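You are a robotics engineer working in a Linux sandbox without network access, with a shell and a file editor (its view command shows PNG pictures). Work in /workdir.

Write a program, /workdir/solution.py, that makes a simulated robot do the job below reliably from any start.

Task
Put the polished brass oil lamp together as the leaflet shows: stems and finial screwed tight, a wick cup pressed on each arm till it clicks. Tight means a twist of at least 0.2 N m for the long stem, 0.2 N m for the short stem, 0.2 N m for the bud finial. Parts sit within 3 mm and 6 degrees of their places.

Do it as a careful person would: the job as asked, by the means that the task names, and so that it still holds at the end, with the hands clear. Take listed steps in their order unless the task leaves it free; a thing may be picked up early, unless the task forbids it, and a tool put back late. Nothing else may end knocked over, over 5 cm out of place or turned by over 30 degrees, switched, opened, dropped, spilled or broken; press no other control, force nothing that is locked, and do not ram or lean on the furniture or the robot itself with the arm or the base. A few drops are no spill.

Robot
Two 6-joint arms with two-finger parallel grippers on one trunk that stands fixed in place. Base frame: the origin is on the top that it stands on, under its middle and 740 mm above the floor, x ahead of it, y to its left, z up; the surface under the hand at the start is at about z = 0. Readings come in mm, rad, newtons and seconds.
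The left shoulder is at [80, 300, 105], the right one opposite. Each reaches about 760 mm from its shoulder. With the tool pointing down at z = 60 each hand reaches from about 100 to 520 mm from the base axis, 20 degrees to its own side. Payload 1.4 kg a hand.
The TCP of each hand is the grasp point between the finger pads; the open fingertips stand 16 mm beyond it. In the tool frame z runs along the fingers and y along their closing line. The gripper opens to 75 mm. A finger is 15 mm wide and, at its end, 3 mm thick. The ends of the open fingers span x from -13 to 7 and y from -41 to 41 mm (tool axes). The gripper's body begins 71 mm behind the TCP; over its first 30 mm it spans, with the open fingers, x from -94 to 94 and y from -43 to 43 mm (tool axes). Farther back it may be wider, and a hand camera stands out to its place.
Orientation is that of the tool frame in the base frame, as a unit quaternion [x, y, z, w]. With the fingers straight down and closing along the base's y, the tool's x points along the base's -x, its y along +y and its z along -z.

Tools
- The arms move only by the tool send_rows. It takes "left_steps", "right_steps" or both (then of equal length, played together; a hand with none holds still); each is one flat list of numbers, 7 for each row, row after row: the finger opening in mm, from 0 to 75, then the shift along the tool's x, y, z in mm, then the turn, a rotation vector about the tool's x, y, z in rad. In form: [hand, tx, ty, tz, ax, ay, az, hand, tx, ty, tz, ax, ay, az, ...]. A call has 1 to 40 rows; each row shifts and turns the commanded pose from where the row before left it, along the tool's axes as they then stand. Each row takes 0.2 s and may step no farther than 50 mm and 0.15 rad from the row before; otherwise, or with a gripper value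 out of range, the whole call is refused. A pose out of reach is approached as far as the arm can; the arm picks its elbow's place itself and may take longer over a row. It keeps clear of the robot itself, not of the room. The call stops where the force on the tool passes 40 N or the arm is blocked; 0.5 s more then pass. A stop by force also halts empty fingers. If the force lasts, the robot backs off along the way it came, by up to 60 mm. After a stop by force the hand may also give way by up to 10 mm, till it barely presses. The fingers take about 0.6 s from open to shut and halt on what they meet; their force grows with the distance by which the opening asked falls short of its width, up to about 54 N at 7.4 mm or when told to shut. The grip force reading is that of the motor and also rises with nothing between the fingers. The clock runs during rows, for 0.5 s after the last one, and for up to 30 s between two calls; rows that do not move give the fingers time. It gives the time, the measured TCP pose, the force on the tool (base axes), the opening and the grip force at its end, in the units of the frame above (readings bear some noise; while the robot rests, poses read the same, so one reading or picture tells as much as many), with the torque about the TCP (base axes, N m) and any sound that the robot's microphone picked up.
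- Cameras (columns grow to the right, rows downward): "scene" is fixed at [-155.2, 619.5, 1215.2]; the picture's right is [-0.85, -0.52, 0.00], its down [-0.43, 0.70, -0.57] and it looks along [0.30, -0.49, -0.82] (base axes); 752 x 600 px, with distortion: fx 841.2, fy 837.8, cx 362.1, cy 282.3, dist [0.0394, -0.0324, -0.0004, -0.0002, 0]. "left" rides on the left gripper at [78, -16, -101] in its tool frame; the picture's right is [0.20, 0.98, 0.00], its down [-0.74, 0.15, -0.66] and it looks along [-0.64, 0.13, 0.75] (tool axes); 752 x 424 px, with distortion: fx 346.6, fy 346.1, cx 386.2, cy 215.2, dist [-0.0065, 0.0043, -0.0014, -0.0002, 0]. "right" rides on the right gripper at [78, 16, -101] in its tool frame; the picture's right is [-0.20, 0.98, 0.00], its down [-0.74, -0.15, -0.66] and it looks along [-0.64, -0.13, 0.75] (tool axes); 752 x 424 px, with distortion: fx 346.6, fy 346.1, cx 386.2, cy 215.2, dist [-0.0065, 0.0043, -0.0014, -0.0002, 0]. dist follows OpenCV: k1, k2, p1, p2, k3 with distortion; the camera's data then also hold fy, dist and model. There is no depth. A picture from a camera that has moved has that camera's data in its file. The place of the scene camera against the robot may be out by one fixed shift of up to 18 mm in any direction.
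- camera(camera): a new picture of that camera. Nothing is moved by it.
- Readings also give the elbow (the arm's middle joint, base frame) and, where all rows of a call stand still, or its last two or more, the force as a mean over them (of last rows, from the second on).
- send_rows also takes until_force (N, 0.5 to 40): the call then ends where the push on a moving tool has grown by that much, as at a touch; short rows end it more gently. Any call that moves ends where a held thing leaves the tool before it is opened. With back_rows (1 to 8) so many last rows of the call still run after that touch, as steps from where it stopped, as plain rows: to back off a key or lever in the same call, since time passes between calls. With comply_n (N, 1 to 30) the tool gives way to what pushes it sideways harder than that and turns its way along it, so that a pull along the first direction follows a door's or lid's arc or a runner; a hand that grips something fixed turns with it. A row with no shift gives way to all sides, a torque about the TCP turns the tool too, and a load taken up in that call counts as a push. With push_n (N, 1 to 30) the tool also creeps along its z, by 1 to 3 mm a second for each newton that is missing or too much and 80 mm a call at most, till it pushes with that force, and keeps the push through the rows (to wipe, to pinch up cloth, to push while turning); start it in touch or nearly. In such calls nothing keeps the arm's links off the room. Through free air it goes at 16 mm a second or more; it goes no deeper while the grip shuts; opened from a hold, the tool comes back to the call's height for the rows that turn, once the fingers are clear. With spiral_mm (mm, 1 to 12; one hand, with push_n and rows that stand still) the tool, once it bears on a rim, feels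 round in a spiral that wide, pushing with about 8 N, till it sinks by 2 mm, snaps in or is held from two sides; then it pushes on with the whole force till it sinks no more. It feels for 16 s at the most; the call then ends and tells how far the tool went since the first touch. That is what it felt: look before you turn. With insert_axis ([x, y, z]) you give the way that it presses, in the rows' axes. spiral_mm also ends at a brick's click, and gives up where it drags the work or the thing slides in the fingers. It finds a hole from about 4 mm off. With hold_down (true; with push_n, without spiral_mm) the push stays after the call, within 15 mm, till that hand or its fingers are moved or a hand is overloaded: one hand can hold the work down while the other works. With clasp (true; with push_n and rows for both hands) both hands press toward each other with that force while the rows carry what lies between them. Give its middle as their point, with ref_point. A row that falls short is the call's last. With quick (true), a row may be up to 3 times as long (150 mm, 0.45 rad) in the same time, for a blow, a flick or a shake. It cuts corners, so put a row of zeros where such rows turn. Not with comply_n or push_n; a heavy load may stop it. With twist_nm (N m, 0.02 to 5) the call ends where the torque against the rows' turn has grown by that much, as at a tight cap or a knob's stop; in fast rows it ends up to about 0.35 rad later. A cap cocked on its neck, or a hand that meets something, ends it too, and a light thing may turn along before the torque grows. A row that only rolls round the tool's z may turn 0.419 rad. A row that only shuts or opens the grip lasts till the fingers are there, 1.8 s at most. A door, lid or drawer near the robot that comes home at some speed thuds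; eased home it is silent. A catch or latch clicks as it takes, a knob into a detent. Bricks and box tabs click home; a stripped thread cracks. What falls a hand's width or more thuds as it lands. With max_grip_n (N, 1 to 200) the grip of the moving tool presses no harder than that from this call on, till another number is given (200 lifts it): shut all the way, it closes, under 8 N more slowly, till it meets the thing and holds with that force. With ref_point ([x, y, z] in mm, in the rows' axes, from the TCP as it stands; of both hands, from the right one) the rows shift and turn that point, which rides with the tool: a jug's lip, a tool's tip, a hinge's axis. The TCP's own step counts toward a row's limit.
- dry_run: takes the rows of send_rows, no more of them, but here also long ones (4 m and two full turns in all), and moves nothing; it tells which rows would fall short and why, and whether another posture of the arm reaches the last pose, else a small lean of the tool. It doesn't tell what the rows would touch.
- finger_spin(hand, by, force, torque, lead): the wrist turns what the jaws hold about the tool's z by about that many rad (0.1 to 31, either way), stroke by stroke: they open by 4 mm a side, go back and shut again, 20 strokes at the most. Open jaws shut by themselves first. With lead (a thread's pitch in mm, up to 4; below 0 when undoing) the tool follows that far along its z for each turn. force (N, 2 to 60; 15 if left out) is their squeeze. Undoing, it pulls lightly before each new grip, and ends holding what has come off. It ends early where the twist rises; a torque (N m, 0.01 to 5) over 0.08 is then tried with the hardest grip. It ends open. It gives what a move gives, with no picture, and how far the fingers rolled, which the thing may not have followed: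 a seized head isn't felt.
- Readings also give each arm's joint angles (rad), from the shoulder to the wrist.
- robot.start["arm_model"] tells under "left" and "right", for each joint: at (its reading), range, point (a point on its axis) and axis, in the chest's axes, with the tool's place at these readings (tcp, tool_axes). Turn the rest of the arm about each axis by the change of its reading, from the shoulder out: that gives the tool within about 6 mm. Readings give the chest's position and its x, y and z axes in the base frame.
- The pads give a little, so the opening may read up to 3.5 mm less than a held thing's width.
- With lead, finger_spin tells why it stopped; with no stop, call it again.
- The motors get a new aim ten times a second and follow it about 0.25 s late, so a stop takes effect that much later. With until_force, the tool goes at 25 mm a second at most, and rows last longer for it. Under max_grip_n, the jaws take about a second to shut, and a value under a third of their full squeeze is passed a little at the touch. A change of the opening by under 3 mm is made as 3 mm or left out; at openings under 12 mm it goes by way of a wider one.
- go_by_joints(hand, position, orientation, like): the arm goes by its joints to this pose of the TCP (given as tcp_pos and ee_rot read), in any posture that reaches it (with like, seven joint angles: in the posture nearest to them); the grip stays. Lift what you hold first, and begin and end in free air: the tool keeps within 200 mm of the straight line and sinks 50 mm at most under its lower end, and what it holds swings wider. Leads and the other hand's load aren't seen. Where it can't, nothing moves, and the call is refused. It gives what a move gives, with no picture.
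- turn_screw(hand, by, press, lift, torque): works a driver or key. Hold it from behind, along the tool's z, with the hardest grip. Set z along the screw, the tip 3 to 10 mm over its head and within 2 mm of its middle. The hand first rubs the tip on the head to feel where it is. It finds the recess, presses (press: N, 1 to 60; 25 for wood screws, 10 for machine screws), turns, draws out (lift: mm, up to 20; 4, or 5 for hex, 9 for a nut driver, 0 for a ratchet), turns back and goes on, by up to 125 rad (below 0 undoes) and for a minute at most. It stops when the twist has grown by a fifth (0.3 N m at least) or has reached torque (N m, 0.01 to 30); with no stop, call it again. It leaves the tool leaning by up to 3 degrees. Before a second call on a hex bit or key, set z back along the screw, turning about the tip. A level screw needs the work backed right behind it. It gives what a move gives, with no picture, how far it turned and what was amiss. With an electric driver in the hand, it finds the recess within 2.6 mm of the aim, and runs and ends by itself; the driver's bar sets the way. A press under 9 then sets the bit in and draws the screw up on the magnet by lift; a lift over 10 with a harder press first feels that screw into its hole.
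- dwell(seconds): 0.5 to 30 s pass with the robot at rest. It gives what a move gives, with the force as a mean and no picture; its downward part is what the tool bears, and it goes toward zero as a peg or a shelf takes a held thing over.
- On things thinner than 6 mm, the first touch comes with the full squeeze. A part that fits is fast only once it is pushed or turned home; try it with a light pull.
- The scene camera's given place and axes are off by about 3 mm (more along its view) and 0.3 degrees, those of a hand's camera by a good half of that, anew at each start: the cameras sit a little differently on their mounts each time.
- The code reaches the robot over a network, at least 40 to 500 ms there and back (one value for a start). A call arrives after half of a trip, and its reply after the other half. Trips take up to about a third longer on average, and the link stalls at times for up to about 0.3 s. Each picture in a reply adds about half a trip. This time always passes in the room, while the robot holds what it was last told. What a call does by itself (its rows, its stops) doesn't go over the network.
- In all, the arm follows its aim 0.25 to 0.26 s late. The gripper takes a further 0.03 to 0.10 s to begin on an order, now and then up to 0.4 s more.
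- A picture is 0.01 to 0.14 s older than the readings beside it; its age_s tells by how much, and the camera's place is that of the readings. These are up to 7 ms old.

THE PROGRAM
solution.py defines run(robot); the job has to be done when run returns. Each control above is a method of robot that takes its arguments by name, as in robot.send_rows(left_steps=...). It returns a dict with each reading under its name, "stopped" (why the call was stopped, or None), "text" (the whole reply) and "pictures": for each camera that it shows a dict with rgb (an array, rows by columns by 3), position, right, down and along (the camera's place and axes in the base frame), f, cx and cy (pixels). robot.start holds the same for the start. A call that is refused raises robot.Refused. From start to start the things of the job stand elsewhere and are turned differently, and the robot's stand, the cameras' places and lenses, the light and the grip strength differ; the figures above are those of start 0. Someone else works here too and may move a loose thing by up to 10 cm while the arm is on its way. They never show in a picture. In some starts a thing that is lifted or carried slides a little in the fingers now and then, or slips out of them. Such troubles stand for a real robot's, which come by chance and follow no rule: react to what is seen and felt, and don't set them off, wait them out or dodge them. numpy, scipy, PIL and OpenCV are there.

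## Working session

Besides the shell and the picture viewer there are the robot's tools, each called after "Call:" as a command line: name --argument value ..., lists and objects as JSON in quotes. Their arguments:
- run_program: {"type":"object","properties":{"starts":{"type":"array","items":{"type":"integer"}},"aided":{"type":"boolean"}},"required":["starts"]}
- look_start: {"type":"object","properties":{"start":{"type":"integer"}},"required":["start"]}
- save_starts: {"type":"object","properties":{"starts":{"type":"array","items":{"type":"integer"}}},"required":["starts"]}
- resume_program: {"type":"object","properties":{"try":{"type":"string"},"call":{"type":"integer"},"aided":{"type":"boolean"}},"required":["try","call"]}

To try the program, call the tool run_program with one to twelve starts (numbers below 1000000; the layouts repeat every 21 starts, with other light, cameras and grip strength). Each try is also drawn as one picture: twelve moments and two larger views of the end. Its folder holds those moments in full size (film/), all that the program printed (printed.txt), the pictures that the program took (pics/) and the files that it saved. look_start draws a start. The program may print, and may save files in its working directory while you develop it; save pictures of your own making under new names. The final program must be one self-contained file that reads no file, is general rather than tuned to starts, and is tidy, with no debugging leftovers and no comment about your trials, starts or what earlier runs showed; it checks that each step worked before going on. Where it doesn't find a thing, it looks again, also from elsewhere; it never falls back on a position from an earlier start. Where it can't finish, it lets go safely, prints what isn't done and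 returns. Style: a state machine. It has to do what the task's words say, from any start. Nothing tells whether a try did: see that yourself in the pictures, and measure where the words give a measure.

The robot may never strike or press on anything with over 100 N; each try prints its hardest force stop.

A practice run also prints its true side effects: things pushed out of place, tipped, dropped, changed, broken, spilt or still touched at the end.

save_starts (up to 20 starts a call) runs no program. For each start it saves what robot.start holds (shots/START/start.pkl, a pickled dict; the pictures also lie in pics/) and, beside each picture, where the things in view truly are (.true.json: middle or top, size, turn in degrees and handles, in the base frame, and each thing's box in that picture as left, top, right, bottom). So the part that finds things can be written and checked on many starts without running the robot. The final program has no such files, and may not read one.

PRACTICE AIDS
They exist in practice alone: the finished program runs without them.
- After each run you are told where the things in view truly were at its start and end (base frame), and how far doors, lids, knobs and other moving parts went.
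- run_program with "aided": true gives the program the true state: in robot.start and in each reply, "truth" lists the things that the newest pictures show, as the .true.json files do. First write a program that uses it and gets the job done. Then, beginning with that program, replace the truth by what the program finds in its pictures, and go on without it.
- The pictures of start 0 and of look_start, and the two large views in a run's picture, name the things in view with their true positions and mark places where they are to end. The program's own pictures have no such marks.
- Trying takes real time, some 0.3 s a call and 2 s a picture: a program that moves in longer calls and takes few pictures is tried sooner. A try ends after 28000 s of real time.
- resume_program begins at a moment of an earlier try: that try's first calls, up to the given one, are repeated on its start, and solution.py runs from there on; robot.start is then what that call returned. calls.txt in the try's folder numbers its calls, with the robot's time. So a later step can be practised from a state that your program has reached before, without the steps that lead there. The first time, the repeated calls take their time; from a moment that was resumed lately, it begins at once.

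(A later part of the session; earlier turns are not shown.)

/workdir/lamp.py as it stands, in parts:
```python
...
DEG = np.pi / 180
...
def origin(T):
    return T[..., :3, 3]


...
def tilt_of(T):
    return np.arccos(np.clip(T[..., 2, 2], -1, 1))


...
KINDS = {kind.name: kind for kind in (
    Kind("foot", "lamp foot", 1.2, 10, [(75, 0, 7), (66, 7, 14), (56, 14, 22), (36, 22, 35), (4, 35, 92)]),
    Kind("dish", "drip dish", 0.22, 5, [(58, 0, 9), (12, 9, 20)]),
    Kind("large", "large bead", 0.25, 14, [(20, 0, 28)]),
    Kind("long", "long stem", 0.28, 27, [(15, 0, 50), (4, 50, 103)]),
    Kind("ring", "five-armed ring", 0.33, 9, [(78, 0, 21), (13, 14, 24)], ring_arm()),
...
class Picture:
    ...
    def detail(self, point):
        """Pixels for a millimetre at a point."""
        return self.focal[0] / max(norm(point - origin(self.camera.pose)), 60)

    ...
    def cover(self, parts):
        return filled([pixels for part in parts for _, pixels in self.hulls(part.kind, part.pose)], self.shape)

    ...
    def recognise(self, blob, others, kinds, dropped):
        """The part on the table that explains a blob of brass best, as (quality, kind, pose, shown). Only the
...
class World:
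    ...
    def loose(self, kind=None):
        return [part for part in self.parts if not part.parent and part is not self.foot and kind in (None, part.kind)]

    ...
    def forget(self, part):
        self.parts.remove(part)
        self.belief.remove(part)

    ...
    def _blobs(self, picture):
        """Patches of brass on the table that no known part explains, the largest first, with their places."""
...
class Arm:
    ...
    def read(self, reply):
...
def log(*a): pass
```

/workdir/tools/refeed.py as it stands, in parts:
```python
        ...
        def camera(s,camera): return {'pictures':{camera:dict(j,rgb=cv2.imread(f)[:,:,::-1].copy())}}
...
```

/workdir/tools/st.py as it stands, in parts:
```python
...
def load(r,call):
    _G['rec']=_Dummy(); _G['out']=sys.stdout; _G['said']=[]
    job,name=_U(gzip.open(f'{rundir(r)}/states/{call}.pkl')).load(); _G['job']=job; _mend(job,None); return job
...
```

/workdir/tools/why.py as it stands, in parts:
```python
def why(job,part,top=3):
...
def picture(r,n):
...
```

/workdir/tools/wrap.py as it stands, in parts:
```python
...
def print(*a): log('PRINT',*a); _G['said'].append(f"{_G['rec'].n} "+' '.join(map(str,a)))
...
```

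```bash
cd /workdir && cat src/e_world.py && sed -n 215,290p src/d_vision.py
```

```text
LEAFLET_WIDTH, LEAFLET_DEPTH, LEAFLET_HEIGHT, LEAFLET_LEAN = 420.0, 193.0, 265.0, 0.577


def resting_sigma(pose, across, yaw):
    """Uncertainty of a part on the table, given that of its place and its direction."""
    if 0.1 < tilt_of(pose) < 3:
        return [across, across, 0.7, 0.015, 0.015, yaw]
    return [across, across, 0.25, 0.002, 0.002, yaw]


class World:
    """What the cameras have shown so far."""

    def __init__(self, robot):
        self.robot = robot
        self.belief = Belief()
        self.hands = {side: Hand(self.belief, side) for side in SIDES}
        self.scene_camera = None
        self.parts = []
        self.foot = None
        self.leads = []                 # places of brass that has not been recognised
        self.bad_poses = []             # tool poses at which something has gone wrong
        self.missed = False             # whether a part has been missing from where it was seen
        self.dropped = set()            # kinds of which one has fallen
        self.leaflet, self.leaflet_pixel, self.leaflet_evidence = None, None, -1.0
        self.scene_table = False        # where the scene camera has shown the table
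        self.table_axes = np.eye(2)
        self.table_corners = (STAND[:, None, :2] + circle(60, 0, 8)[:, :2]).reshape(-1, 2)
        self.last_scene = None
        self.unseen = np.zeros((0, 3))  # places on the table that a search has still to look at

    def loose(self, kind=None):
        return [part for part in self.parts if not part.parent and part is not self.foot and kind in (None, part.kind)]

    def sure_parts(self):
        return [part for part in self.parts if part.sure]

    def doubts(self):
        """Places of brass that has not been recognised for certain."""
        return self.leads + [part.centre for part in self.loose() if not part.sure]

    def lamp(self, name=None):
        """The foot and what is on it."""
        return [part for part in self.parts
                if (part is self.foot or isinstance(part.parent, Part)) and name in (None, part.kind.name)]

    def forget(self, part):
        self.parts.remove(part)
        self.belief.remove(part)

    def start_afresh(self):
        """Forgets the parts and what they have shown about the errors of the arms and the cameras."""
        while self.parts:
            self.forget(self.parts[0])
        for frame in self.belief.frames:
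            frame.reset()
        self.foot, self.leads, self.missed = None, [], False

    def spread(self, frame, against, point):
        """Jacobian and covariance of one frame's pose against another, about a point."""
        jacobian = frame.jacobian(point) - against.jacobian(point)
        return jacobian, jacobian @ self.belief.cov @ jacobian.T

    def take_picture(self, name):
        data = self.robot.camera(camera=name)["pictures"][name]
        if name == "scene" and not self.scene_camera:
            pose = shift(data["position"])
            pose[:3, :3] = Rotation.from_matrix(np.c_[data["right"], data["down"], data["along"]]).as_matrix()
            self.scene_camera = Frame(self.belief, None, pose, [10, 10, 10, 0.006, 0.006, 0.006])
        camera = self.scene_camera if name == "scene" else self.hands[name].camera
        picture = Picture(data, camera, list(self.hands.values()))
        if name == "scene":
            self.last_scene = picture
        self._find_table(picture)
        return picture

    def look(self, name):
        """Takes a picture and brings everything up to date. Returns the parts that were found in it."""
        picture = self.take_picture(name)
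        seen = self._track(picture) + self._discover(picture)
        if len(self.unseen):
            self.unseen = self.unseen[[not self._in_view(picture, place, 0.85, cover)
                                       for cover in [picture.cover(self.lamp())] for place in self.unseen]]
        return seen

    def _in_view(self, picture, place, detail, cover):
        around = place + circle(25, 0, 6)
        return (picture.detail(place) > detail and self._steep(picture, place) and picture.inside(picture.pixels(place))
                and not picture.hidden(around).any() and not sample(cover, picture.pixels(around)).all())

    def _measure(self, picture, part, new=False):
        """Fits a part and takes the fit in if it is good. The wider the search, the better it has to be."""
        jacobian, cov = self.spread(part, picture.camera, part.centre)
        others = picture.cover(other for other in self.parts if other is not part)
        fit = picture.fit(part.kind, part.pose, 2 * cov, others)
        if fit.good:
            surprise = fit.twist @ np.linalg.pinv(cov, 1e-12) @ fit.twist
            if new:
                part.loosen([60, 60, 0, 0, 0, 0])
            elif np.trace(cov[:3, :3]) > 6 ** 2 and fit.score < 0.9 - 0.35 * fit.shown * (surprise < 16):
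                return NO_FIT
            trust = min(1.0, 12 / (6 + surprise))
            self.belief.update(jacobian, trust * fit.information, trust * fit.pull)
        return fit

    def _track(self, picture):
        def prominence(part):
            rim = apply(part.pose, circle(part.kind.radius, part.kind.height / 2, 8))
            return part.kind.size * picture.detail(part.centre) * (0.1 + np.mean(~picture.hidden(rim)))

        seen = []
        for part in sorted(self.sure_parts(), key=prominence, reverse=True):
            detail = picture.detail(part.centre)
            if detail * part.kind.size < 10 or detail < 0.6 and picture.camera is not self.scene_camera:
                continue
            fit = self._measure(picture, part)
            if fit.good:
                seen.append(part)
            elif not part.parent and fit.score < 0.5 and fit.shown > 0.3:
                area = picture.cover([part]) > 0
                gone = area.any() and picture.table[area].mean() > 0.4
                self.missed |= gone
                if part is self.foot:
                    part.loosen(gone * np.array([35, 35, 0, 0, 0, 0.3]))
                elif gone or fit.shown > 0.7 and detail > 1.1 and self._steep(picture, part.centre):
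                    self.forget(part)
                    self.leads.append(part.centre)
        return seen

    @staticmethod
    def _steep(picture, point):
        return unit(origin(picture.camera.pose) - point)[2] > 0.33

    def _blobs(self, picture):
        """Patches of brass on the table that no known part explains, the largest first, with their places."""
        brass = (picture.brass > 0.5) & ~grown(picture.cover(self.parts), 3)
        _, labels, stats, middles = cv2.connectedComponentsWithStats(shrunk(grown(brass, 1), 1).astype(np.uint8))
        for label in 1 + np.argsort(-stats[1:, cv2.CC_STAT_AREA]):
            place = picture.at_height(middles[label], 10)
            reach = min(norm(place - origin(hand.parent.pose)) for hand in self.hands.values())
            if (stats[label, cv2.CC_STAT_AREA] > 170 * picture.detail(place) ** 2 and reach < 770
                    and self.from_edge(place) > -150 and self._steep(picture, place)):
                blob = labels == label
                if picture.table[grown(blob, 4) & ~grown(blob, 2)].mean() > 0.3:
                    borders = cv2.findContours(blob.astype(np.uint8), cv2.RETR_EXTERNAL, cv2.CHAIN_APPROX_NONE)[0]
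                    yield cv2.drawContours(blob.astype(np.uint8), borders, -1, 1, -1) > 0, place

    def _discover(self, picture):
        """Recognises the brass that no sure part explains. Guesses are dropped where this picture shows more."""
        cover = picture.cover(self.sure_parts())
        self.leads = [lead for lead in self.leads if not self._in_view(picture, lead, 0.9, cover)]
        for part in self.loose():
            if not part.sure and self._in_view(picture, part.centre, min(1.1 * part.detail, 1.05), cover):
                self.forget(part)
        found = []
        for blob, place in self._blobs(picture):
            others = picture.cover(self.parts)
            if others[blob].mean() > 128:
                continue
            fitted = Counter(part.kind.name for part in self.parts if part.parent or part is self.foot)
            kinds = [kind for name, kind in KINDS.items() if fitted[name] < (5 if name == "cup" else 1)]
            quality, kind, pose, shown = picture.recognise(blob, others, kinds, self.dropped)
            likely = quality > 0.72 and shown > 0.4
            sure = (quality > 0.82 and shown > (0.6 if kind.size > 110 or quality > 0.97 else 0.85)
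                    and picture.detail(place) * kind.size > (48 if 50 < kind.size < 110 else 38))
            if sure or likely and self._vacant(place, 0):
                found.append(self._add(picture, kind, pose, sure))
            elif self._vacant(place, 10) and all(norm(place - lead) > 40 for lead in self.leads):
                self.leads.append(place)
        return [part for part in found if part in self.parts]

    def _vacant(self, place, margin):
        return all(norm((place - part.centre)[:2]) > part.kind.size / 2 + margin
                   for part in self.parts if not part.parent)

    def _add(self, picture, kind, pose, sure):
        part = Part(self.belief, kind, laid(pose, rest_of(kind, pose)), resting_sigma(pose, 8, 0.1))
        part.sure, part.detail = sure, picture.detail(part.centre)
        for other in self.loose():
            twin = sure and other.kind is kind and kind.name != "cup"
            overlap = 0.8 * min(kind.radius, other.kind.radius) if other.sure else kind.radius + 8
            if twin or norm((other.centre - part.centre)[:2]) < overlap:
                self.forget(other)
                self.leads.append(other.centre)
        self.parts.append(part)
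        self.leads = [lead for lead in self.leads if self._vacant(lead, 10)]
        if sure:
            self._measure(picture, part, new=True)
            if kind.name == "foot":
                self.foot = part
        return part

    def _find_table(self, picture):
        """The table is taken to be a rectangle round all that was seen of it, turned to follow its edges."""
        places = np.stack(np.meshgrid(np.arange(-600, 1400, 10), np.arange(-1200, 1200, 10), [0]), -1)[:, :, 0]
        pixels, from_scene = picture.pixels(places), picture.camera is self.scene_camera
        redness = sample(picture.redness * picture.table, pixels) * picture.inside(pixels)
        redness *= from_scene or unit(origin(picture.camera.pose) - places)[..., 2] > 0.68
        if not redness.any():
            return
        table = grown(shrunk(redness > 0.6 * np.percentile(redness[redness > 0], 80), 3), 3)
        _, labels, stats, _ = cv2.connectedComponentsWithStats(table.astype(np.uint8))
        table &= stats[labels, cv2.CC_STAT_AREA] > (300 if from_scene else 80)
        points = np.vstack([places[table][:, :2], self.table_corners])
        self.table_corners = points[ConvexHull(points).vertices]
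        if from_scene:
            self.scene_table |= table & picture.inside(pixels, 25)

            def on_edges(axes):
                along, ends = places[self.scene_table][:, :2] @ axes, self.table_corners @ axes
                return ((along < ends.min(0) + 25) | (along > ends.max(0) - 25)).sum()

            self.table_axes = max(spin("z", np.arange(-45, 45) * DEG)[:, :2, :2], key=on_edges)

    def from_edge(self, points):
        """How far points are inside the edge of the table."""
        along, ends = points[..., :2] @ self.table_axes, self.table_corners @ self.table_axes
        return np.minimum(along - ends.min(0), ends.max(0) - along).min(-1)

    def find_leaflet(self):
        """Searches the last scene picture for the leaflet, and keeps the best find of all pictures."""
        def best(candidates, count):
            poses = spin("z", candidates[:, 0] * DEG) @ shift(candidates[:, [1, 2, 0]] * (1, 1, 0))
            evidence = np.concatenate([self._leaflet_evidence(poses[i:i + 800]) for i in range(0, len(poses), 800)])
            order = np.argsort(-evidence)[:count]
            return candidates[order], poses[order[0]], evidence[order[0]]

        everywhere = np.stack(grid(np.arange(-70, 71, 5), np.arange(380, 760, 14), np.arange(-560, 561, 40)), -1)
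        candidates = best(everywhere, 40)[0]
        for step in (1, 1, 0.5, 0.25):
            around = np.stack(grid([-2.5, 0, 2.5], [-12, -5, 0, 5, 12], [-20, 0, 20]), -1) * step
            candidates, pose, evidence = best((candidates[:, None] + around).reshape(-1, 3), 20)
        if evidence > self.leaflet_evidence:
            self.leaflet, self.leaflet_evidence = pose, evidence
            self.leaflet_pixel = self.last_scene.pixels(origin(pose))

    def leaflet_pose(self):
        """The middle of the leaflet's lower edge, with x pointing into it."""
        return shift(self.last_scene.at_height(self.leaflet_pixel, 0) - origin(self.leaflet)) @ self.leaflet

    def _leaflet_evidence(self, poses):
        """How well the leaflet's pale, leaning sheet at each pose stands out in the last scene picture."""
        picture = self.last_scene
        across, up = np.linspace(-1, 1, 11) * (LEAFLET_WIDTH / 2 - 15), np.linspace(20, LEAFLET_HEIGHT - 20, 4)
        border = np.array([(0, y, 0, 0, -1) for y in across] + [(LEAFLET_HEIGHT, y, 1, 0, 1) for y in across[::2]]
                          + [(z, side * LEAFLET_WIDTH / 2, 1, side, 0) for z in up for side in (-1, 1)])
        z, y, free, out_y, out_z = border.T
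        edge, outward = np.c_[LEAFLET_LEAN * z, y, z], 11 * np.c_[LEAFLET_LEAN * out_z, out_y, out_z]
        shown = ~picture.hidden(apply(poses, edge).reshape(-1, 3)).reshape(len(poses), -1)
        inner, outer = (picture.pixels(apply(poses, edge + sign * outward)) for sign in (-1, 1))
        pale = np.log(cv2.morphologyEx(picture.rgb[..., 2], cv2.MORPH_CLOSE, np.ones((5, 5))) + 10)
        step = np.clip((sample(pale, inner) - sample(pale, outer)) / 0.2, -0.3, 1)
        table = picture.table.astype(np.float32)
        return (shown * step * (1 - sample(table, inner)) * np.maximum(free, sample(table, outer))).mean(1)


        if visible.sum() < 12:
            return NO_FIT
        score = (np.abs(wanted - rows @ twist) < 3 * noise).sum() / visible.sum()

        sight = centre - origin(self.camera.pose)
        floor = np.diag([(0.1 + 0.2 / detail) ** 2] * 3 + [0.004 ** 2] * 3)
        floor[:3, :3] += np.outer(sight, sight) * ((0.15 + 0.4 / detail) / (2 * kind.radius)) ** 2
        damping = np.linalg.inv(np.eye(6) + information @ floor)
        return Fit(score, shown.mean() * visible.mean(), visible.sum(), centre, twist,
                   damping @ information, damping @ pull)

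    def marks(self, kind, pose):
        """From -1 to 1: whether the end of a part that faces the camera shows its dark hole or its pale wick."""
        facing = unit(origin(self.camera.pose) - origin(pose)) @ pose[:3, 2]
        wick = kind.name == "cup" and facing > 0
        points = apply(pose, circle(2, 17 if wick else kind.height * (facing > 0), 6))
        if abs(facing) < 0.35 or facing > 0 and (kind.screwed or kind.name == "foot") or self.hidden(points).any():
            return 0.4 * (kind.screwed or kind.name == "foot")
        around = sample(self.rgb, self.pixels(points.mean(0) + circle(8.5, 0, 8) @ pose[:3, :3].T))
        _, green, blue = sample(self.rgb, self.pixels(points)).T
        if wick:
            return np.clip((np.median(blue / (green + 5)) - 0.62) / 0.12, -1, 1)
        return np.clip((0.68 - green.min() / (np.median(around[:, 1]) + 1)) / 0.2, -1, 1)

    def recognise(self, blob, others, kinds, dropped):
        """The part on the table that explains a blob of brass best, as (quality, kind, pose, shown). Only the
        kinds that have been dropped are likely to lie in an unusual way."""
        rows, columns = np.nonzero(blob)
        middle = np.array([columns.mean(), rows.mean()])
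        half = 1.1 * max(np.ptp(rows), np.ptp(columns)) + 8
        zoom, stretch = 48 / half, 1 + norm((middle - self.middle) / self.focal) ** 2
        window = np.stack(np.meshgrid(np.arange(96), np.arange(96)), -1) / zoom + middle - half
        free = others == 0
        mine, brass, table = (sample(m.astype(np.float32), window)
                              for m in (blob, blob | (self.brass > 0.5) & free, self.table & ~blob & free))
        guesses = []
        for kind in kinds:
            for rest in kind.rests:
                for yaw in np.arange(24) * 15 * DEG if rest.lying else [0] if kind.round else np.arange(12) * 6 * DEG:
                    pose = shift(rest.height * Z) @ spin("z", yaw) @ spin("y", rest.tilt)
                    balance = apply(pose, kind.balance * Z)
                    place = self.at_height(middle, balance[2])
                    if not 0.6 / stretch < kind.size * self.detail(place) / (half - 8) < 3.5 - 1.5 * (not rest.lying):
                        break
                    pose = shift(place - balance) @ pose
                    shape = filled([(p - middle + half) * zoom for _, p in self.hulls(kind, pose)], (96, 96))
                    left, top, width, height = cv2.boundingRect(shape)
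                    if not width:
                        continue
                    shape = cv2.GaussianBlur(shape, (3, 3), 0)[top:top + height, left:left + width] / np.float32(255)
                    own, both, wrong = (cv2.matchTemplate(m, shape ** 2, cv2.TM_CCORR) for m in (mine, brass, table))
                    unseen = (shape ** 2).sum() - both - wrong
                    _, overlap, _, at = cv2.minMaxLoc(both / (both + mine.sum() - own + wrong + 0.2 * unseen))
                    found = self.at_height(middle + (np.array(at) - (left, top)) / zoom, balance[2])
                    pose = shift(found - place) @ pose
                    odd = 0 if rest is kind.usual_rest else 0.01 if kind in dropped else 0.13
                    guesses.append((overlap - odd, overlap, odd, (kind, rest), pose))
        best, tried = (0.0, None, None, 0.0), Counter()
        for _, overlap, odd, (kind, rest), pose in sorted(guesses, key=lambda guess: -guess[0]):
            tried[kind, rest] += 1
            enough = len(tried) > 7 or tried[kind, rest] > (4 if kind in dropped else 2)
            if enough or overlap < 0.3 or odd > 1.1 - best[0]:
                continue
            for wide in (1.0, 0.4):
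                fit = self.fit(kind, pose, np.diag([4 * wide, 4 * wide, 2, 0.02, 0.02, 0.12 * wide]) ** 2, others)
                if fit.score > 0:
                    pose = moved_by(pose, fit)
            quality = (fit.score + np.sqrt(overlap)) / 2 + 0.1 * self.marks(kind, pose) - odd
            if quality > best[0]:
                best = (quality, kind, pose, fit.shown)
        return best
```

```bash
cd /workdir && cat tools/py | head -50 && cat tools/why.py && tools/py <<'E'
import pickle
for run,a,b in (('040_start62',938,946),('040_start54',1152,1158),('040_start55',956,961),('040_start60',999,1003)):
    L=pickle.load(open(f'runs/{run}/log.pkl','rb'))
    print(run)
    for n,kw,e in L:
        if a<=e['n']<=b and n=='send_rows':
            side='left' if 'left_steps' in kw else 'right'
            r=np.array(kw[side+'_steps']).reshape(-1,7)
            print(e['n'],side,len(r),np.round(r[0],3).tolist(),e[side+'_tcp_pos'],e[side+'_contact_force'],e['stopped'],[k for k in e if 'reach' in k])
E
```

```text
#!/bin/bash
# runs stdin with everything of st.py in scope
(echo "exec(open('/workdir/tools/st.py').read().split('if __name__')[0])"; cat) > /tmp/snip_$$.py; python /tmp/snip_$$.py "$@"; rm /tmp/snip_$$.py
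def why(job,part,top=3):
    kind=part.kind
    poses,pitches,awk=grasp_poses(kind,part.pose,None)
    for arm in job.arms:
        room=Room(arm,[part],alone=True)
        q=arm.solve(approach(poses)); sp=slack(q).min(1); ok=np.flatnonzero(sp>0.04)
        print(arm.side,'poses',len(poses),'reachable',len(ok),'best slack %.2f'%sp.max())
        if len(ok):
            gap=room.clearance(q[ok].reshape(-1,6),open_width(kind)-11,None,True).reshape(len(ok),-1).min(1)
            for i in np.argsort(-gap)[:top]: print('   gap %.1f slack %.2f pitch %d awk %.1f'%(gap[i],sp[ok[i]],pitches[ok[i]],awk[ok[i]]),'z',(poses[ok[i]][:3,2]*10).round())
def listing(job):
    w=job.world
    print([(p.kind.name+('' if p.sure else '?'),*p.centre[:2].round().astype(int).tolist(),round(tilt_of(p.pose)/DEG)) for p in w.loose()],'leads',[l[:2].round().tolist() for l in w.leads],'leaflet',origin(w.leaflet_pose()),round(heading(w.leaflet[:3,0])/DEG),'site',job.site)
def near(job,arm,q,opening,without=(),top=2):
    w=job.world; names=[]; cyl=[]
    for p in w.parts:
        if p not in without and p is not arm.load:
            for c in part_cylinders(p.kind,p.pose): cyl.append(c); names.append(p.kind.name)
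    cyl=np.vstack([cyl,STAND]); names+=['stand%d'%i for i in range(len(STAND))]
    c,r=arm.balls(np.array(q),opening,arm.load)
    across=distances(c[:,:2],cyl[:,:2])-cyl[:,2]; up=np.maximum(cyl[:,3]-c[:,2:],c[:,2:]-cyl[:,4])
    g=np.where((across>0)&(up>0),np.hypot(across,up),np.maximum(across,up))-r[:,None]; g[:UPPER_ARM_BALLS,-len(STAND):]=500
    out=[]
    for j in np.argsort(g.min(0))[:top]:
        i=g[:,j].argmin(); out.append('%s %.0f ball%d %s at %s'%(names[j],g[i,j],i,apply(inverse(arm.pose_at(np.array(q))),c[i]).round(),c[i].round()))
    return ' | '.join(out)
def qs(r,n,side):
    d=[d for k,_,d in pickle.load(open(rundir(r)+'/log.pkl','rb')) if d['n']==n and k=='send_rows'][0]
    q=np.array(d[side+'_joint angles'])[[0,1,3,4,5,6]]-(0,0,0,0,np.pi/2,0); q[[0,4,5]]*=-SIDES[side]; return q
def picture(r,n):
    "job (from the state before, with the readings followed) and the Picture of call n"
    s=max(k for k in states(r) if k<n); job=load(r,s); P=Player(r,s,n+5); W=job.world
    L=[e for e in P.L if e[2]['n']<=n]
    for nm,k,d in L:
        if 'left_tcp_pos' in d:
            for a in job.arms: a.read(d)
    nm,k,d=L[-1]; c=k['camera']
    data=dict(d['pictures'][c],rgb=cv2.imread(P.files[n])[:,:,::-1].copy())
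    return job,Picture(data,W.scene_camera if c=='scene' else W.hands[c].camera,list(W.hands.values()))
040_start62
939 left 3 [0.0, -9.252, -2.021, 6.435, -0.017, 0.003, -0.016] [71.9, -157.9, 78.6] [-0.3, 3.4, -1.2] None []
940 left 1 [0.0, 2.262, -1.143, -0.141, 0.003, 0.008, -0.001] [71.6, -156.7, 78.0] [-0.4, 1.3, 0.7] None []
941 left 1 [0.0, 1.822, -0.363, 0.538, 0.001, 0.004, -0.0] [71.5, -156.7, 77.7] [0.0, 0.1, 0.2] None []
942 left 8 [0.0, 2.287, -0.246, 5.054, 0.0, -0.0, -0.0] [66.5, -165.9, 49.4] [0.8, -2.4, 0.3] None ['left hand out of reach, approached as far as the arm can']
943 left 1 [0.0, -6.988, 1.313, -1.301, -0.004, -0.022, 0.006] [66.7, -165.9, 49.4] [0.3, 0.4, -0.1] None ['left hand out of reach, approached as far as the arm can']
944 left 1 [0.0, -6.988, 1.313, -1.301, -0.004, -0.022, 0.006] [66.7, -165.9, 49.3] [-0.3, 0.7, 0.8] None ['left hand out of reach, approached as far as the arm can']
945 left 1 [0.0, -6.975, 1.308, -1.301, -0.004, -0.022, 0.006] [66.7, -165.9, 49.3] [0.1, 0.5, 0.4] None ['left hand out of reach, approached as far as the arm can']
946 left 1 [0.0, -6.975, 1.308, -1.301, -0.004, -0.022, 0.006] [66.7, -165.8, 49.3] [0.3, -0.1, -0.3] None ['left hand out of reach, approached as far as the arm can']
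040_start54
1152 left 6 [0.0, 0.538, -2.689, -10.579, 0.023, -0.005, 0.021] [163.5, -129.7, 205.9] [1.6, -0.7, 0.0] None []
1153 left 7 [0.0, 5.96, -5.821, 7.029, 0.022, 0.01, 0.016] [70.5, -152.8, 82.5] [-0.1, -0.1, 0.8] None []
1154 left 1 [0.0, 4.109, -2.832, 2.62, 0.006, 0.006, 0.006] [67.9, -151.9, 77.6] [-0.3, -3.4, -0.2] None []
1155 left 8 [0.0, 3.017, -0.088, 5.009, 0.001, 0.0, -0.0] [61.5, -164.0, 43.5] [-0.1, 1.2, -0.5] None ['left hand out of reach, approached as far as the arm can']
1156 left 1 [0.0, -7.728, 0.865, -0.774, -0.002, -0.024, 0.007] [61.6, -163.9, 43.7] [0.5, 0.5, 0.3] None ['left hand out of reach, approached as far as the arm can']
1157 left 1 [0.0, -7.728, 0.865, -0.774, -0.002, -0.024, 0.007] [61.6, -163.9, 43.6] [0.8, -0.3, 0.1] None ['left hand out of reach, approached as far as the arm can']
1158 left 1 [0.0, -7.728, 0.865, -0.774, -0.002, -0.024, 0.007] [61.6, -163.9, 43.6] [0.7, 0.7, 0.4] None ['left hand out of reach, approached as far as the arm can']
040_start55
956 left 1 [0.0, -1.649, 0.994, -0.599, -0.004, -0.001, -0.0] [64.7, -164.3, 81.1] [0.3, 1.6, -0.6] None []
957 left 8 [0.0, 2.655, 0.018, 5.072, -0.0, 0.0, -0.0] [62.9, -170.0, 70.0] [0.2, -1.0, -0.5] None ['left hand out of reach, approached as far as the arm can']
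958 left 1 [0.0, -6.973, 1.491, -1.414, -0.005, -0.022, 0.008] [61.9, -172.3, 72.2] [0.2, 1.9, -1.2] None []
040_start60
1000 left 2 [57.3, -0.358, 0.657, 6.146, -0.003, 0.005, -0.001] [117.2, 224.8, 61.0] [0.7, 0.6, 0.9] None ['left hand out of reach, approached as far as the arm can']
1001 left 1 [57.3, -0.0, 0.0, -0.0, 0.0, -0.0, -0.0] [117.4, 224.9, 60.9] [-0.3, 0.5, 0.4] None []
```

```bash
cd /workdir && sed -n 1,110p src/c_robot.py
```

```text
# ------------------------------------------------------------------------------------------- the robot's build

SIDES = {"left": 1, "right": -1}
SHOULDER = np.array([20.0, 105.0])                      # out from and up along the first joint's axis
UPPER_ARM, FOREARM, FOREARM_KINK, WRIST = 264.0, np.hypot(60, 245), np.arctan2(60, 245), 74.0
WRIST_TO_TCP = np.array([44.0, 0.0, 166.35])
JOINT_MIN = np.array([-2.0, -1.536, 0.45, -1.536, -1.45, -2.059])
JOINT_MAX = np.array([2.0, 2.059, 3.0, 1.536, 1.45, 2.059])
JOINT_REACH = np.array([420.0, 420, 320, 220, 170, 100])  # about how far the hand goes for a rad of each joint
STIFFNESS = np.array([80.0, 80, 80, 9.5, 10, 10])       # N m per rad
CAMERA_MOUNTS = {"left": shift([77.8, -16.3, -99.8]) @ turn([-0.5996, -0.4879, 1.3038]),
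                 "right": shift([77.35, 16.3, -101.3]) @ turn([-0.5149, -0.6324, 1.6899])}
# Upright cylinders (x, y, radius, bottom, top): the post in the middle and the two pedestals.
STAND = np.array([(0, 0, 50, 0, 50), (0, 0, 44, 50, 110), (0, 0, 28, 110, 1000),
                  (60, 300, 58, 60, 150), (60, -300, 58, 60, 150)], float)
PLINTH = np.array([36.0, 100, 66])                      # a corner of the box under each pedestal
# Corners of a finger in the tool frame: x, z and the thickness there.
FINGER = np.array([(6, 16, 3), (-8, 16, 3), (7, -5, 11), (-20, -5, 8), (8, -47, 28), (-41, -35, 12),
                   (8, -71, 28), (-92, -71, 12)], float)


def forward(q):
    """Tool poses in the frame of the arm's base, and the places of shoulder, elbow, fourth joint and wrist."""
    q = np.asarray(q, float)
    slopes = np.cumsum(q[..., 1:4], -1) - (0, FOREARM_KINK, 0)
    links = np.stack([np.sin(slopes), np.cos(slopes)], -1) * np.array([UPPER_ARM, FOREARM, WRIST])[:, None]
    flat = SHOULDER + np.cumsum(np.concatenate([0 * links[..., :1, :], links], -2), -2)
    joints = flat[..., :1] * towards(q[..., :1]) + flat[..., 1:] * Z
    T = spin("z", q[..., 0]) @ spin("y", slopes[..., 2]) @ spin("x", q[..., 4]) @ spin("z", q[..., 5])
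    return shift(joints[..., 3, :]) @ T @ shift(WRIST_TO_TCP), joints


def backward(T):
    """Joint angles for tool poses in the frame of the arm's base; beyond its reach the elbow is stretched."""
    wrist = apply(T, -WRIST_TO_TCP)
    swing = heading(wrist)
    M = spin("z", -swing) @ T
    slope = np.arctan2(M[..., 0, 2], M[..., 2, 2]) % (2 * np.pi)
    out = norm(wrist[..., :2]) - SHOULDER[0] - WRIST * np.sin(slope)
    up = wrist[..., 2] - SHOULDER[1] - WRIST * np.cos(slope)
    bend = np.arccos(np.clip((out ** 2 + up ** 2 - UPPER_ARM ** 2 - FOREARM ** 2) / (2 * UPPER_ARM * FOREARM), -1, 1))
    shoulder = np.arctan2(out, up) - np.arctan2(FOREARM * np.sin(bend), UPPER_ARM + FOREARM * np.cos(bend))
    elbow = bend + FOREARM_KINK
    return np.stack([swing, shoulder, elbow, slope - shoulder - elbow, -np.arcsin(np.clip(M[..., 1, 2], -1, 1)),
                     np.arctan2(M[..., 1, 0], M[..., 1, 1])], -1)


def joint_axes(q):
    """A point on each joint's axis and its direction."""
    T, joints = forward(q)
    across, fifth = towards(q[0] + np.pi / 2), (T @ spin("z", -q[5]))[:3, 0]
    return np.vstack([0 * Z, joints, joints[3]]), np.array([Z, across, across, across, fifth, T[:3, 2]])


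def joint_torques(q, point, force):
    """Torques in N m that a force at a point of the hand puts on the joints."""
    pivots, axes = joint_axes(q)
    return np.cross(axes, point - pivots) @ force / 1000


def own_weight(q):
    """Rough torques of the arm's own weight."""
    T, joints = forward(q)
    masses = [(2, 1.2, joints[:2].mean(0)), (3, 1.0, joints[1:3].mean(0)), (4, 0.85, joints[2:].mean(0)),
              (6, 0.8, apply(T, [-35, 0, -95]))]
    return sum(joint_torques(q, point, -9.81 * mass * Z) * (np.arange(6) < count) for count, mass, point in masses)


@lru_cache(8)
def hand_solids(opening):
    """Fingers and palm as convex bodies, each given by its planes in the tool frame."""
    x, z, thick = FINGER.T
    finger = np.vstack([np.c_[x, 0 * x, z], np.c_[x, thick, z]]) + opening / 2 * Y
    palm = np.array(list(itertools.product((-94, 7), (-62, 62), (-160, -67))), float)
    return [ConvexHull(points).equations for points in (finger, finger * (1, -1, 1), palm)]


@lru_cache(16)
def hand_balls(side, opening):
    """Balls (x, y, z, radius) that fill the hand, in the tool frame."""
    finger = np.array([(3, 2, 13, 3), (-5, 2, 13, 3), (2, 3.5, 4, 5), (-9, 3, 4, 5), (0, 6, -7, 7), (-18, 4, -8, 7),
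                       (-2, 9, -21, 10), (-29, 5, -22, 9), (-5, 13, -38, 14), (-43, 7, -39, 11), (-6, 14, -58, 16),
                       (-32, 12, -58, 15), (-58, 8, -55, 11), (-82, 7, -66, 13)], float) + (0, opening / 2, 0, 0)
    palm = [(x, y, -86, 21) for x in (-6, -44, -80) for y in (-42, -14, 14, 42)]
    motors = [(-44, 0, z, 36) for z in (-110, -140, -170)]
    y = -16 * SIDES[side]
    camera = [(85, y, -110, 22), (55, 0.7 * y, -116, 13), (30, 0.5 * y, -116, 13), (5, 0.3 * y, -116, 14)]
    return np.vstack([np.c_[finger, finger * (1, -1, 1, 1)].reshape(-1, 4), palm, motors, camera])


LINK_BALLS, UPPER_ARM_BALLS, FINGERTIP_BALLS = 15, 5, 12


def link_balls(joints):
    """Centres and radii of balls along the upper arm, the forearm, the wrist and the motor that stands out from it."""
    at = np.r_[np.linspace(0.2, 2, LINK_BALLS - 3), 2.5, 2.7, 3]
    centres = np.maximum(0, 1 - np.abs(at[:, None] - np.arange(4))) @ joints
    outward = unit(np.cross(joints[..., 3:, :] - joints[..., 2:3, :], np.cross(Z, joints[..., :1, :])))
    centres[..., -2:, :] += outward * [[30], [70]]
    return centres, np.interp(at, [0, 0.8, 1.2, 1.6, 2.5, 3], [42, 42, 58, 45, 40, 42])


# ------------------------------------------------------------------------------------------------------ filter

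class Belief:
    """Kalman filter over the errors of a tree of frames."""

    def __init__(self):
        self.frames = []
        self.cov = np.zeros((0, 0))
```

```bash
cd /workdir && grep -n "cup?" runs/040_start55/trace.txt | awk -F: '$2+0>880' | cut -d: -f2- | cut -c1-110 | head -30; tail -2 runs/040_start55/trace.txt | grep -o "('wick cup[^)]*)" ; echo; grep "cup?" runs/040_start52/trace.txt | awk '$1+0>900' | cut -c1-110 | head -20;  tail -2 runs/040_start52/trace.txt | grep -o "('wick cup[^)]*)"; tail -2 runs/040_start42/trace.txt | grep -o "('wick cup[^)]*)"; cat src/g_plan.py
```

```text
1110    look r n=2 +cup? leads=8 | cup 0.79/0.8 err [-6.3  1.3  0.3] tilt 1/0 | foot 0.00/0.0 err [-6.1  1.9 -
1490    look l n=1 +cup? -cup? | foot 0.00/0.0 err [-5.8  1.7 -0.1] tilt 0/0
1689    look l n=1 +cup? -cup? | foot 0.00/0.0 err [-5.8  1.7 -0.1] tilt 0/0
('wick cup', [212.0, 13.0, 157.0], 141.0, 0)
('wick cup', [-45.0, 144.0, 11.0], 14.0, 0)
('wick cup', [254.0, -55.0, 157.0], -30.0, 0)
('wick cup', [332.0, -36.0, 157.0], -173.0, 0)
('wick cup', [264.0, 74.0, 157.0], -114.0, 0)

 980    look s n=8 +cup? leads=1 | cup 0.00/0.0 err [-9.9  1.  -0.7] tilt 1/1 | foot 0.90/0.4 err [-8.2  0.8 -
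1099    look s n=7 +cup? leads=1 | cup 0.00/0.2 err [ -4.2  -3.4 -13.2] tilt 4/0 | foot 1.00/0.7 err [-8.3  1.
1116    look l n=0 -cup? leads=2 | cup 0.00/0.0 err [-28.   11.9 245.7] tilt 3/0 | foot 0.00/0.0 err [-8.3  1.
1129    look r n=1 +cup -cup? leads=1 | cup 0.00/1.0 err [ 31.2 117.7  41.2] tilt 41/0 | foot 0.00/0.0 err [-8
1374    look l n=2 +cup? | foot 0.00/0.0 err [-8.3  0.9 -0.3] tilt 0/0
1431    look l n=5 +cup? | foot 0.67/0.1 err [-8.3  0.9 -0.3] tilt 0/0
1576    look r n=4 +cup? -cup?,cup? | foot 1.00/0.1 err [-8.3  1.  -0.4] tilt 0/0
1581    look l n=7 +cup? -cup? | foot 0.74/0.3 err [-8.3  1.  -0.4] tilt 0/0
1660    look l n=2 +cup? -cup? | foot 0.00/0.0 err [-8.3  1.  -0.4] tilt 0/0
1681    look l n=5 +cup? | foot 0.73/0.1 err [-8.3  1.  -0.3] tilt 0/0
1811    look r n=4 +cup? -cup?,cup? | foot 1.00/0.1 err [-8.3  1.  -0.3] tilt 0/0
1816    look l n=5 +cup? | foot 0.80/0.1 err [-8.3  1.  -0.3] tilt 0/0
1908    look l n=1 -cup? | foot 0.00/0.0 err [-8.3  1.  -0.3] tilt 0/0
2040    look r n=4 +cup? | foot 0.85/0.4 err [-8.2  1.  -0.3] tilt 0/0
2118    look l n=2 +cup? | foot 0.00/0.0 err [-8.3  1.  -0.3] tilt 0/0
2237    look r n=1 +cup? -cup?,cup?,cup? | foot 1.00/0.0 err [-8.3  1.1 -0.3] tilt 0/0
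2382    look l n=6 +cup? -cup? | foot 0.76/0.3 err [-8.4  1.1 -0.3] tilt 0/0
2458    look r n=1 +cup? -cup? | foot 1.00/0.0 err [-8.4  1.1 -0.3] tilt 0/0
2541    look l n=2 +cup? | foot 0.00/0.0 err [-8.4  1.1 -0.3] tilt 0/0
('wick cup', [261.0, 51.0, 157.0], 67.0, 0)
('wick cup', [258.0, -78.0, 157.0], -75.0, 0)
('wick cup', [213.0, -13.0, 157.0], 143.0, 0)
('wick cup', [320.0, -8.0, 157.0], 121.0, 0)
('wick cup', [267.0, 110.0, 157.0], -75.0, 0)
('wick cup', [208.0, 56.0, 157.0], -178.0, 0)
('wick cup', [241.0, -17.0, 157.0], -178.0, 0)
# ---------------------------------------------------------------------------------------------------- planning

# Where a part is gripped when it stands and when it lies (height on its axis), the opening that this reads as,
# the best pitch of the fingers against its axis, and how far out toward the fingertips it is held.
Grip = namedtuple("Grip", "standing lying width pitch reach", defaults=[0])
GRIPS = {
    "foot": Grip(55, 55, 7, 35), "dish": Grip(22, 15, 23.5, 35), "large": Grip(19, 13, 39.5, 35),
    "long": Grip(44, 6, 28.5, 62), "ring": Grip(26, 18, 24.5, 35), "small": Grip(18, 10, 28.5, 35),
    "short": Grip(36, 6, 26.5, 65), "star": Grip(23, 16, 23.5, 42), "finial": Grip(18, 6, 26.5, 68),
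    "cup": Grip(21, 17, 35.3, 38, 7),
}
PITCHES = np.r_[np.arange(-175, 180, 10), 49, 52, 128, 131]
STANDOFF = 42.0
SWEEP_OPENING = 16                      # of the fingers when they push something along the table
FIRST_TURN = 55 * DEG                   # starts a thread before the part is let go

Grasp = namedtuple("Grasp", "cost arm pitch hold opening")      # hold: the pose of the part in the tool frame


class Seat(namedtuple("Seat", "base local depth")):
    """A part's pose on another part, and how far above that it comes free of the rod or peg."""

    @property
    def pose(self):
        return self.base.pose @ self.local

    @property
    def standoff(self):
        """The shift from the seat to where a part is clear of the lamp."""
        return shift((self.depth + 22) * Z + (origin(self.pose) - origin(self.base.pose)) * (0.4, 0.4, 0))


def open_width(kind, on_lamp=False):
    return GRIPS[kind.name].width + (13 if on_lamp else 22)


def strain(room, poses, opening, least, low=False):
    """Cost of passing through each row of tool poses: it grows near joint limits, obstacles and earlier trouble."""
    q = room.arm.solve(poses)
    spare = slack(q).min(1)
    cost, reached = np.full(len(q), np.inf), spare > 0.04
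    if reached.any():
        gap = room.clearance(q[reached].reshape(-1, 6), opening, None, low).reshape(-1, q.shape[1]).min(1)
        cost[reached] = np.where(gap > least, 3 * np.exp(-spare[reached] / 0.13) + 5 * np.exp(-gap / 10)
                                 + 0.15 * norm(q[reached, 0, 4:]), np.inf)
    for bad in room.arm.world.bad_poses:
        cost += 2 * np.exp(-norm(norm((poses - bad) / (0.35, 0.35, 0.35, 60)))).max(1)
    return cost


def holds(kind, pitches, rest):
    """Poses of a resting part in the tool frame, for pitches of the fingers against its axis in degrees."""
    grip = GRIPS[kind.name]
    point = grip.standing * Z - grip.reach * X if rest.tilt < 0.1 else grip.lying * Z
    return inverse(shift(point) @ attitude(0, np.asarray(pitches) * DEG))


def grasp_poses(kind, pose, pitches):
    """Tool poses that grip a resting part with the fingertips clear of the table, their pitches and how awkward
    they are. If no pitches are given, grasps that lean or take another place on the part are among them."""
    grip, rest = GRIPS[kind.name], rest_of(kind, pose)
    spins, leans, aside = np.arange(24) * 15 * DEG, [0], (grip.reach - 7) * X
    if rest.lying:
        spins, leans, aside = [0, np.pi], np.arange(-32, 33, 8) * DEG, kind.screwed * (grip.standing - grip.lying) * Z
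    elif kind.name == "ring":
        spins = sum(grid((np.arange(5) + 0.5) * FIFTH, [-0.15, 0, 0.15]))
    choices = (PITCHES, leans, range(1 + aside.any())) if pitches is None else (pitches, [0], [0])
    spins, pitches, leans, moved = grid(spins, *choices)
    places = laid(pose, rest) @ spin("z", spins + leans) @ shift(moved[:, None] * aside)
    poses = places @ inverse(holds(kind, pitches, rest))
    down = poses[:, 2, 2] < -np.cos(56 * DEG)
    poses, half = poses[down], grip.width / 2 + 5
    lowest = apply(poses, FINGER[:4, [0, 2, 1]] * (1, 0, 1))[..., 2].min(1) - half * np.abs(poses[:, 2, 1])
    back = np.maximum(0, 1 - lowest) / poses[:, 2, 2]
    return poses @ shift(back[:, None] * Z), pitches[down], (10 * leans ** 2 + moved * (6 if aside[2] else 1))[down]


def backed_off(poses, share=1.0):
    """Tool poses drawn back from a grasp on the table: up and toward the wrist, in the plane of the fingers."""
    way, across = STANDOFF * Z - 20 * poses[..., :3, 2] * (1, 1, 0), poses[..., :3, 1]
    return shift(share * (way - across * (way * across).sum(-1, keepdims=True))) @ poses


def approach(poses, count=4):
    return np.stack([backed_off(poses, share) for share in np.linspace(0, 1, count)], 1)


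def squared(hold, kind):
    """A hold as the closing fingers make it: the part's axis in the middle between them."""
    axis = unit(hold[:3, 2] * (1, 0, 1))
    hold = shift(-hold[1, 3] * Y) @ about(origin(hold), turn(np.cross(hold[:3, 2], axis))) @ hold
    return hold @ spin("z", -np.arctan2(hold[1, 0], hold[1, 1])) if kind.round else hold


def grasps(room, kind, pose, pitches=None, least=1.0):
    """The best way for an arm to pick up a resting part, for each pitch that allows it."""
    poses, pitches, awkward = grasp_poses(kind, pose, pitches)
    openings = open_width(kind) - np.array([0, 11])
    costs = np.array([strain(room, approach(poses), opening, least, low=True) + 2 * i
                      for i, opening in enumerate(openings)])
    cost = costs.min(0) + awkward
    best = [np.argmin(np.where(pitches == pitch, cost, np.inf)) for pitch in np.unique(pitches[np.isfinite(cost)])]
    return [Grasp(cost[i], room.arm, pitches[i], inverse(poses[i]) @ pose, openings[costs[:, i].argmin()])
            for i in best]


def fitting_room(arm, kind, without=()):
    return Room(arm, [*without, *arm.world.lamp("ring" if kind.name == "cup" else "")], alone=True)


def best_fitting(room, kind, hold, seat, ways=90):
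    """The seat turned about its axis in that of so many ways which suits the arm best, after the cost of that."""
    spins = np.arange(ways) * 2 * np.pi / ways
    poses = seat.pose @ spin("z", spins)
    stages = [poses, shift((seat.depth + 15) * Z) @ poses, seat.standoff @ poses]
    if kind.screwed:
        stages.append(poses @ spin("z", -FIRST_TURN))
    tools = np.stack(stages, 1) @ inverse(hold)
    cost = strain(room, tools, open_width(kind, True), -3)
    if kind.name == "cup":
        for i in np.flatnonzero(np.isfinite(cost)):
            q = room.arm.solve(tools[i, 0])
            cost[i] += 20 * max(0, -slack(q + room.arm.give(q, -32 * Z)))
    return cost.min(), seat._replace(local=seat.local @ spin("z", spins[cost.argmin()]))


def fitting_costs(arms, kind, seats):
    """For each arm and pitch that can bring a part to one of the seats, how hard that is."""
    costs = {}
    for arm in arms:
        room = fitting_room(arm, kind)
        for pitch in PITCHES[(PITCHES > 10) & (PITCHES < (90 if kind.screwed else 55))]:
            cost = min(best_fitting(room, kind, holds(kind, pitch, kind.usual_rest), seat)[0] for seat in seats)
            if np.isfinite(cost):
                costs[arm, pitch] = cost + ((pitch - GRIPS[kind.name].pitch) / 15) ** 2
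    return costs


def direct_grasps(found, costs):
    """Those grasps after which a part can be fitted without being put down again, the best first."""
    return sorted((grasp._replace(cost=grasp.cost + costs[grasp.arm, grasp.pitch] - min(costs.values()))
                   for grasp in found if (grasp.arm, grasp.pitch) in costs), key=lambda grasp: grasp.cost)


def best_stroke(room, point, opening):
    """First and last direction and the pitch of the fingers for turning something at a point."""
    yaws = heading(point - origin(room.arm.hand.parent.pose)) + np.arange(-60, 61, 5) * DEG
    best = (0.0, None)
    for pitch in np.array([55, 60, 50, 65, 70]) * DEG:
        free = strain(room, (shift(point) @ attitude(yaws, np.full(len(yaws), pitch)))[:, None], opening, -2) < 9
        for a, b in np.flatnonzero(np.diff(np.r_[0, free, 0])).reshape(-1, 2):
            if yaws[b - 1] - yaws[a] > best[0] + 0.1:
                best = (yaws[b - 1] - yaws[a], (yaws[b - 1], yaws[a], pitch))
    if best[0] < 0.5:
        raise Trouble("there is no room to turn the hand")
    return best[1]


def segment_distance(points, a, b):
    along = np.clip((points - a) @ (b - a) / max((b - a) @ (b - a), 1e-6), 0, 1)
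    return norm((points - a - along[..., None] * (b - a))[..., :2])


def free_spots(world, without, radius, lane):
    """Places on the table where a thing of this radius is out of the way of the other parts and of the lane that
    the lamp needs, and how much room it has there."""
    spots = np.stack(grid(np.arange(140, 540, 25), np.arange(-550, 551, 25), [0]), -1).astype(float)
    gap = np.min([segment_distance(spots, *lane) - 95, norm(spots - lane[1]) - 125]
                 + [norm((spots - other.centre)[:, :2]) - other.kind.size / 2
                    for other in world.loose() if other not in without]
                 + [norm((spots - lead)[:, :2]) - 40 for lead in world.leads]
                 + [norm(spots[:, :2] - post[:2]) - 130 for post in STAND]
                 + [-apply(inverse(world.leaflet_pose()), spots)[:, 0]], 0) - radius
    good = (gap > 25) & (world.from_edge(spots) > radius + 40)
    return spots[good], gap[good]


def best_sweep(room, place, radius, spots):
    """Cost and tool poses for pushing a thing of this radius with the fingertips toward the nearest of some spots."""
    way, aside, pitch = grid(np.arange(24) * 15 * DEG, np.arange(-60, 61, 20) * DEG, np.array([15, 30, 45]) * DEG)
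    along = np.linspace(-radius - 28, 40, 6)
    steps = np.c_[[along[0], *along, along[-1] - 10], [80, *[21] * 6, 80]]
    points = place * (1, 1, 0) + towards(way)[:, None] * steps[:, :1] + steps[:, 1:] * Z
    tools = shift(points) @ attitude(heading(place - origin(room.arm.hand.parent.pose)) + aside, pitch)[:, None]
    still_to_go = distances(points[:, -2] + radius * towards(way), spots).min(1, initial=500)
    cost = strain(room, tools, SWEEP_OPENING, 1, low=True) + still_to_go / 20 + 2 * pitch
    return cost.min(), tools[cost.argmin()]


def resting_poses(kind, spots, rest):
    """A part resting at each spot, turned in every direction: one row of poses for a spot."""
    yaws, signs = grid(np.arange(16) * np.pi / 8, [1, -1] if rest.lying else [1])
    poses = spin("z", yaws) @ spin("y", signs * rest.tilt)
    return shift(spots[:, None] + rest.height * Z - poses[:, :3, 2] * (1, 1, 0) * kind.height / 2) @ poses


def best_put_down(world, arm, part, hold, lane, costs):
    """Cost and pose for putting a held part down: near by and ready for a direct grasp."""
    kind = part.kind
    rooms = [Room(each, [part], alone=True) for each in (arm, arm.other)]
    spots, gaps = free_spots(world, [part], kind.size / 2, lane)
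    poses, rough = [], []
    for rest in kind.rests:
        rows = resting_poses(kind, spots, rest)
        poses.append(rows.reshape(-1, 4, 4))
        spare = np.max([slack(each.solve(approach(poses[-1] @ flip @ inverse(holds(kind, pitch, rest)), 2))).min(1)
                        - 0.1 * (extra - min(costs.values())) for (each, pitch), extra in costs.items()
                        for flip in spin("z", np.array([0, np.pi]))], 0).reshape(rows.shape[:2])
        if not rest.lying:
            spare[:] = spare.max(1, keepdims=True)
        cost = norm(spots - part.centre) / 300 + 3 * np.exp(-gaps / 30) + (rest.tilt - kind.usual_rest.tilt) ** 2
        rough.append((cost[:, None] + 3 * np.exp(-np.maximum(spare, -0.1) / 0.13)).ravel())
    poses, rough = np.concatenate(poses), np.concatenate(rough)
    tools = approach(poses @ inverse(squared(hold, kind)), 3)
    spare = slack(arm.solve(tools)).min(1)
    usable = np.flatnonzero((spare > 0.06) & (tools[:, 0, 2, 2] < -np.cos(57 * DEG)))
    order = usable[np.argsort((rough + 3 * np.exp(-np.maximum(spare, 0) / 0.13))[usable])][:600]
    cost = rough[order] + strain(rooms[0], tools[order], open_width(kind), 4, low=True)
    best, tried = (np.inf, None), []
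    for i in np.argsort(cost):
        pose = poses[order[i]]
        if cost[i] + 0.5 >= best[0] or len(tried) == 40:
            break
        if not any(np.allclose(pose[:, 2:], other[:, 2:], atol=0.01) for other in tried):
            tried.append(pose)
            found = [grasp for room in rooms
                     for grasp in grasps(room, kind, pose, [pitch for each, pitch in costs if each is room.arm])]
            total = cost[i] + min([grasp.cost for grasp in direct_grasps(found, costs)] + [10])
            best = (total, pose) if total < best[0] else best
    return best


def view_poses(room, point, distance, elevation, beyond):
    """Costs and tool poses from which the hand's camera sees a point, that many rad beyond the fingertips.
    For a steep view the hand is rolled about the line of sight."""
    arm = room.arm
    bearing, camera = heading(point - origin(arm.hand.parent.pose)), origin(arm.hand.camera.local)
    rolls = [-1.4, -1, 1, 1.4] if elevation > 40 * DEG else [0]
    yaw, down, far, roll = grid(np.arange(-75, 76, 25) * DEG, elevation + np.arange(-24, 25, 8) * DEG,
                                distance * np.array([0.85, 1, 1.2, 1.5, 1.9]), rolls)
    ray = apply(spin("y", -beyond), unit(-camera))
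    tools = attitude(bearing + yaw, 52 * DEG - beyond - down) @ [turn(ray * angle) for angle in roll]
    eyes = point - tools[:, :3, :3] @ ray * far[:, None]
    tools = shift(eyes - apply(tools, camera)) @ tools
    cost = strain(room, tools[:, None], 75, 18)
    behind_post = [segment_distance(0 * Z, point * (1, 1, 0), eye * (1, 1, 0)) < 60 for eye in eyes]
    return cost + 4 * np.abs(np.log(far / distance)) + 3 * np.abs(down - elevation) + 5 * np.array(behind_post), tools
```

```bash
cd /workdir && tools/py <<'E'
exec(open('tools/why.py').read())
ims=[]
for r,ns in (('40.55',[1110,1490,1689]),('40.52',[1374,1431,1576,1581,1660])):
  for n in ns:
    job,pic=picture(r,n); W=job.world
    for p in W.loose():
        if not p.sure: W.forget(p)
    for blob,place in W._blobs(pic):
        q,k,pose,shown=pic.recognise(blob,pic.cover(W.parts),[KINDS['cup']],W.dropped)
        if q>.6: print(r,n,place.round(),'q %.2f shown %.2f detail*size %.0f'%(q,shown,pic.detail(place)*k.size),'eye',origin(pic.camera.pose).round(),'tilt',round(tilt_of(pose)/DEG))
    ims.append(cv2.resize(np.ascontiguousarray(pic.rgb[...,::-1]).astype(np.uint8),(564,318)))
ims.append(ims[0]*0)
cv2.imwrite('my/m1.png',np.vstack([np.hstack(ims[i:i+3]) for i in (0,3,6)]))
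E
```

```text
40.55 1110 [-59. 149.  10.] q 0.88 shown 0.65 detail*size 68 eye [83. 37. 74.] tilt 1
40.55 1490 [-55. 142.  10.] q 0.95 shown 1.00 detail*size 35 eye [208. 139. 268.] tilt 90
40.55 1689 [-55. 144.  10.] q 0.97 shown 1.00 detail*size 35 eye [207. 140. 270.] tilt 1
40.52 1374 [ -76. -154.   10.] q 0.75 shown 1.00 detail*size 36 eye [180.   9. 202.] tilt 89
40.52 1431 [ -66. -162.   10.] q 0.80 shown 0.61 detail*size 27 eye [170. 200. 211.] tilt 90
40.52 1576 [ -72. -142.   10.] q 0.82 shown 1.00 detail*size 32 eye [ 230. -119.  288.] tilt 58
40.52 1581 [ -63. -164.   10.] q 0.77 shown 0.47 detail*size 25 eye [165. 230. 261.] tilt 0
40.52 1660 [ -74. -153.   10.] q 0.79 shown 1.00 detail*size 37 eye [179.   9. 202.] tilt 89
```

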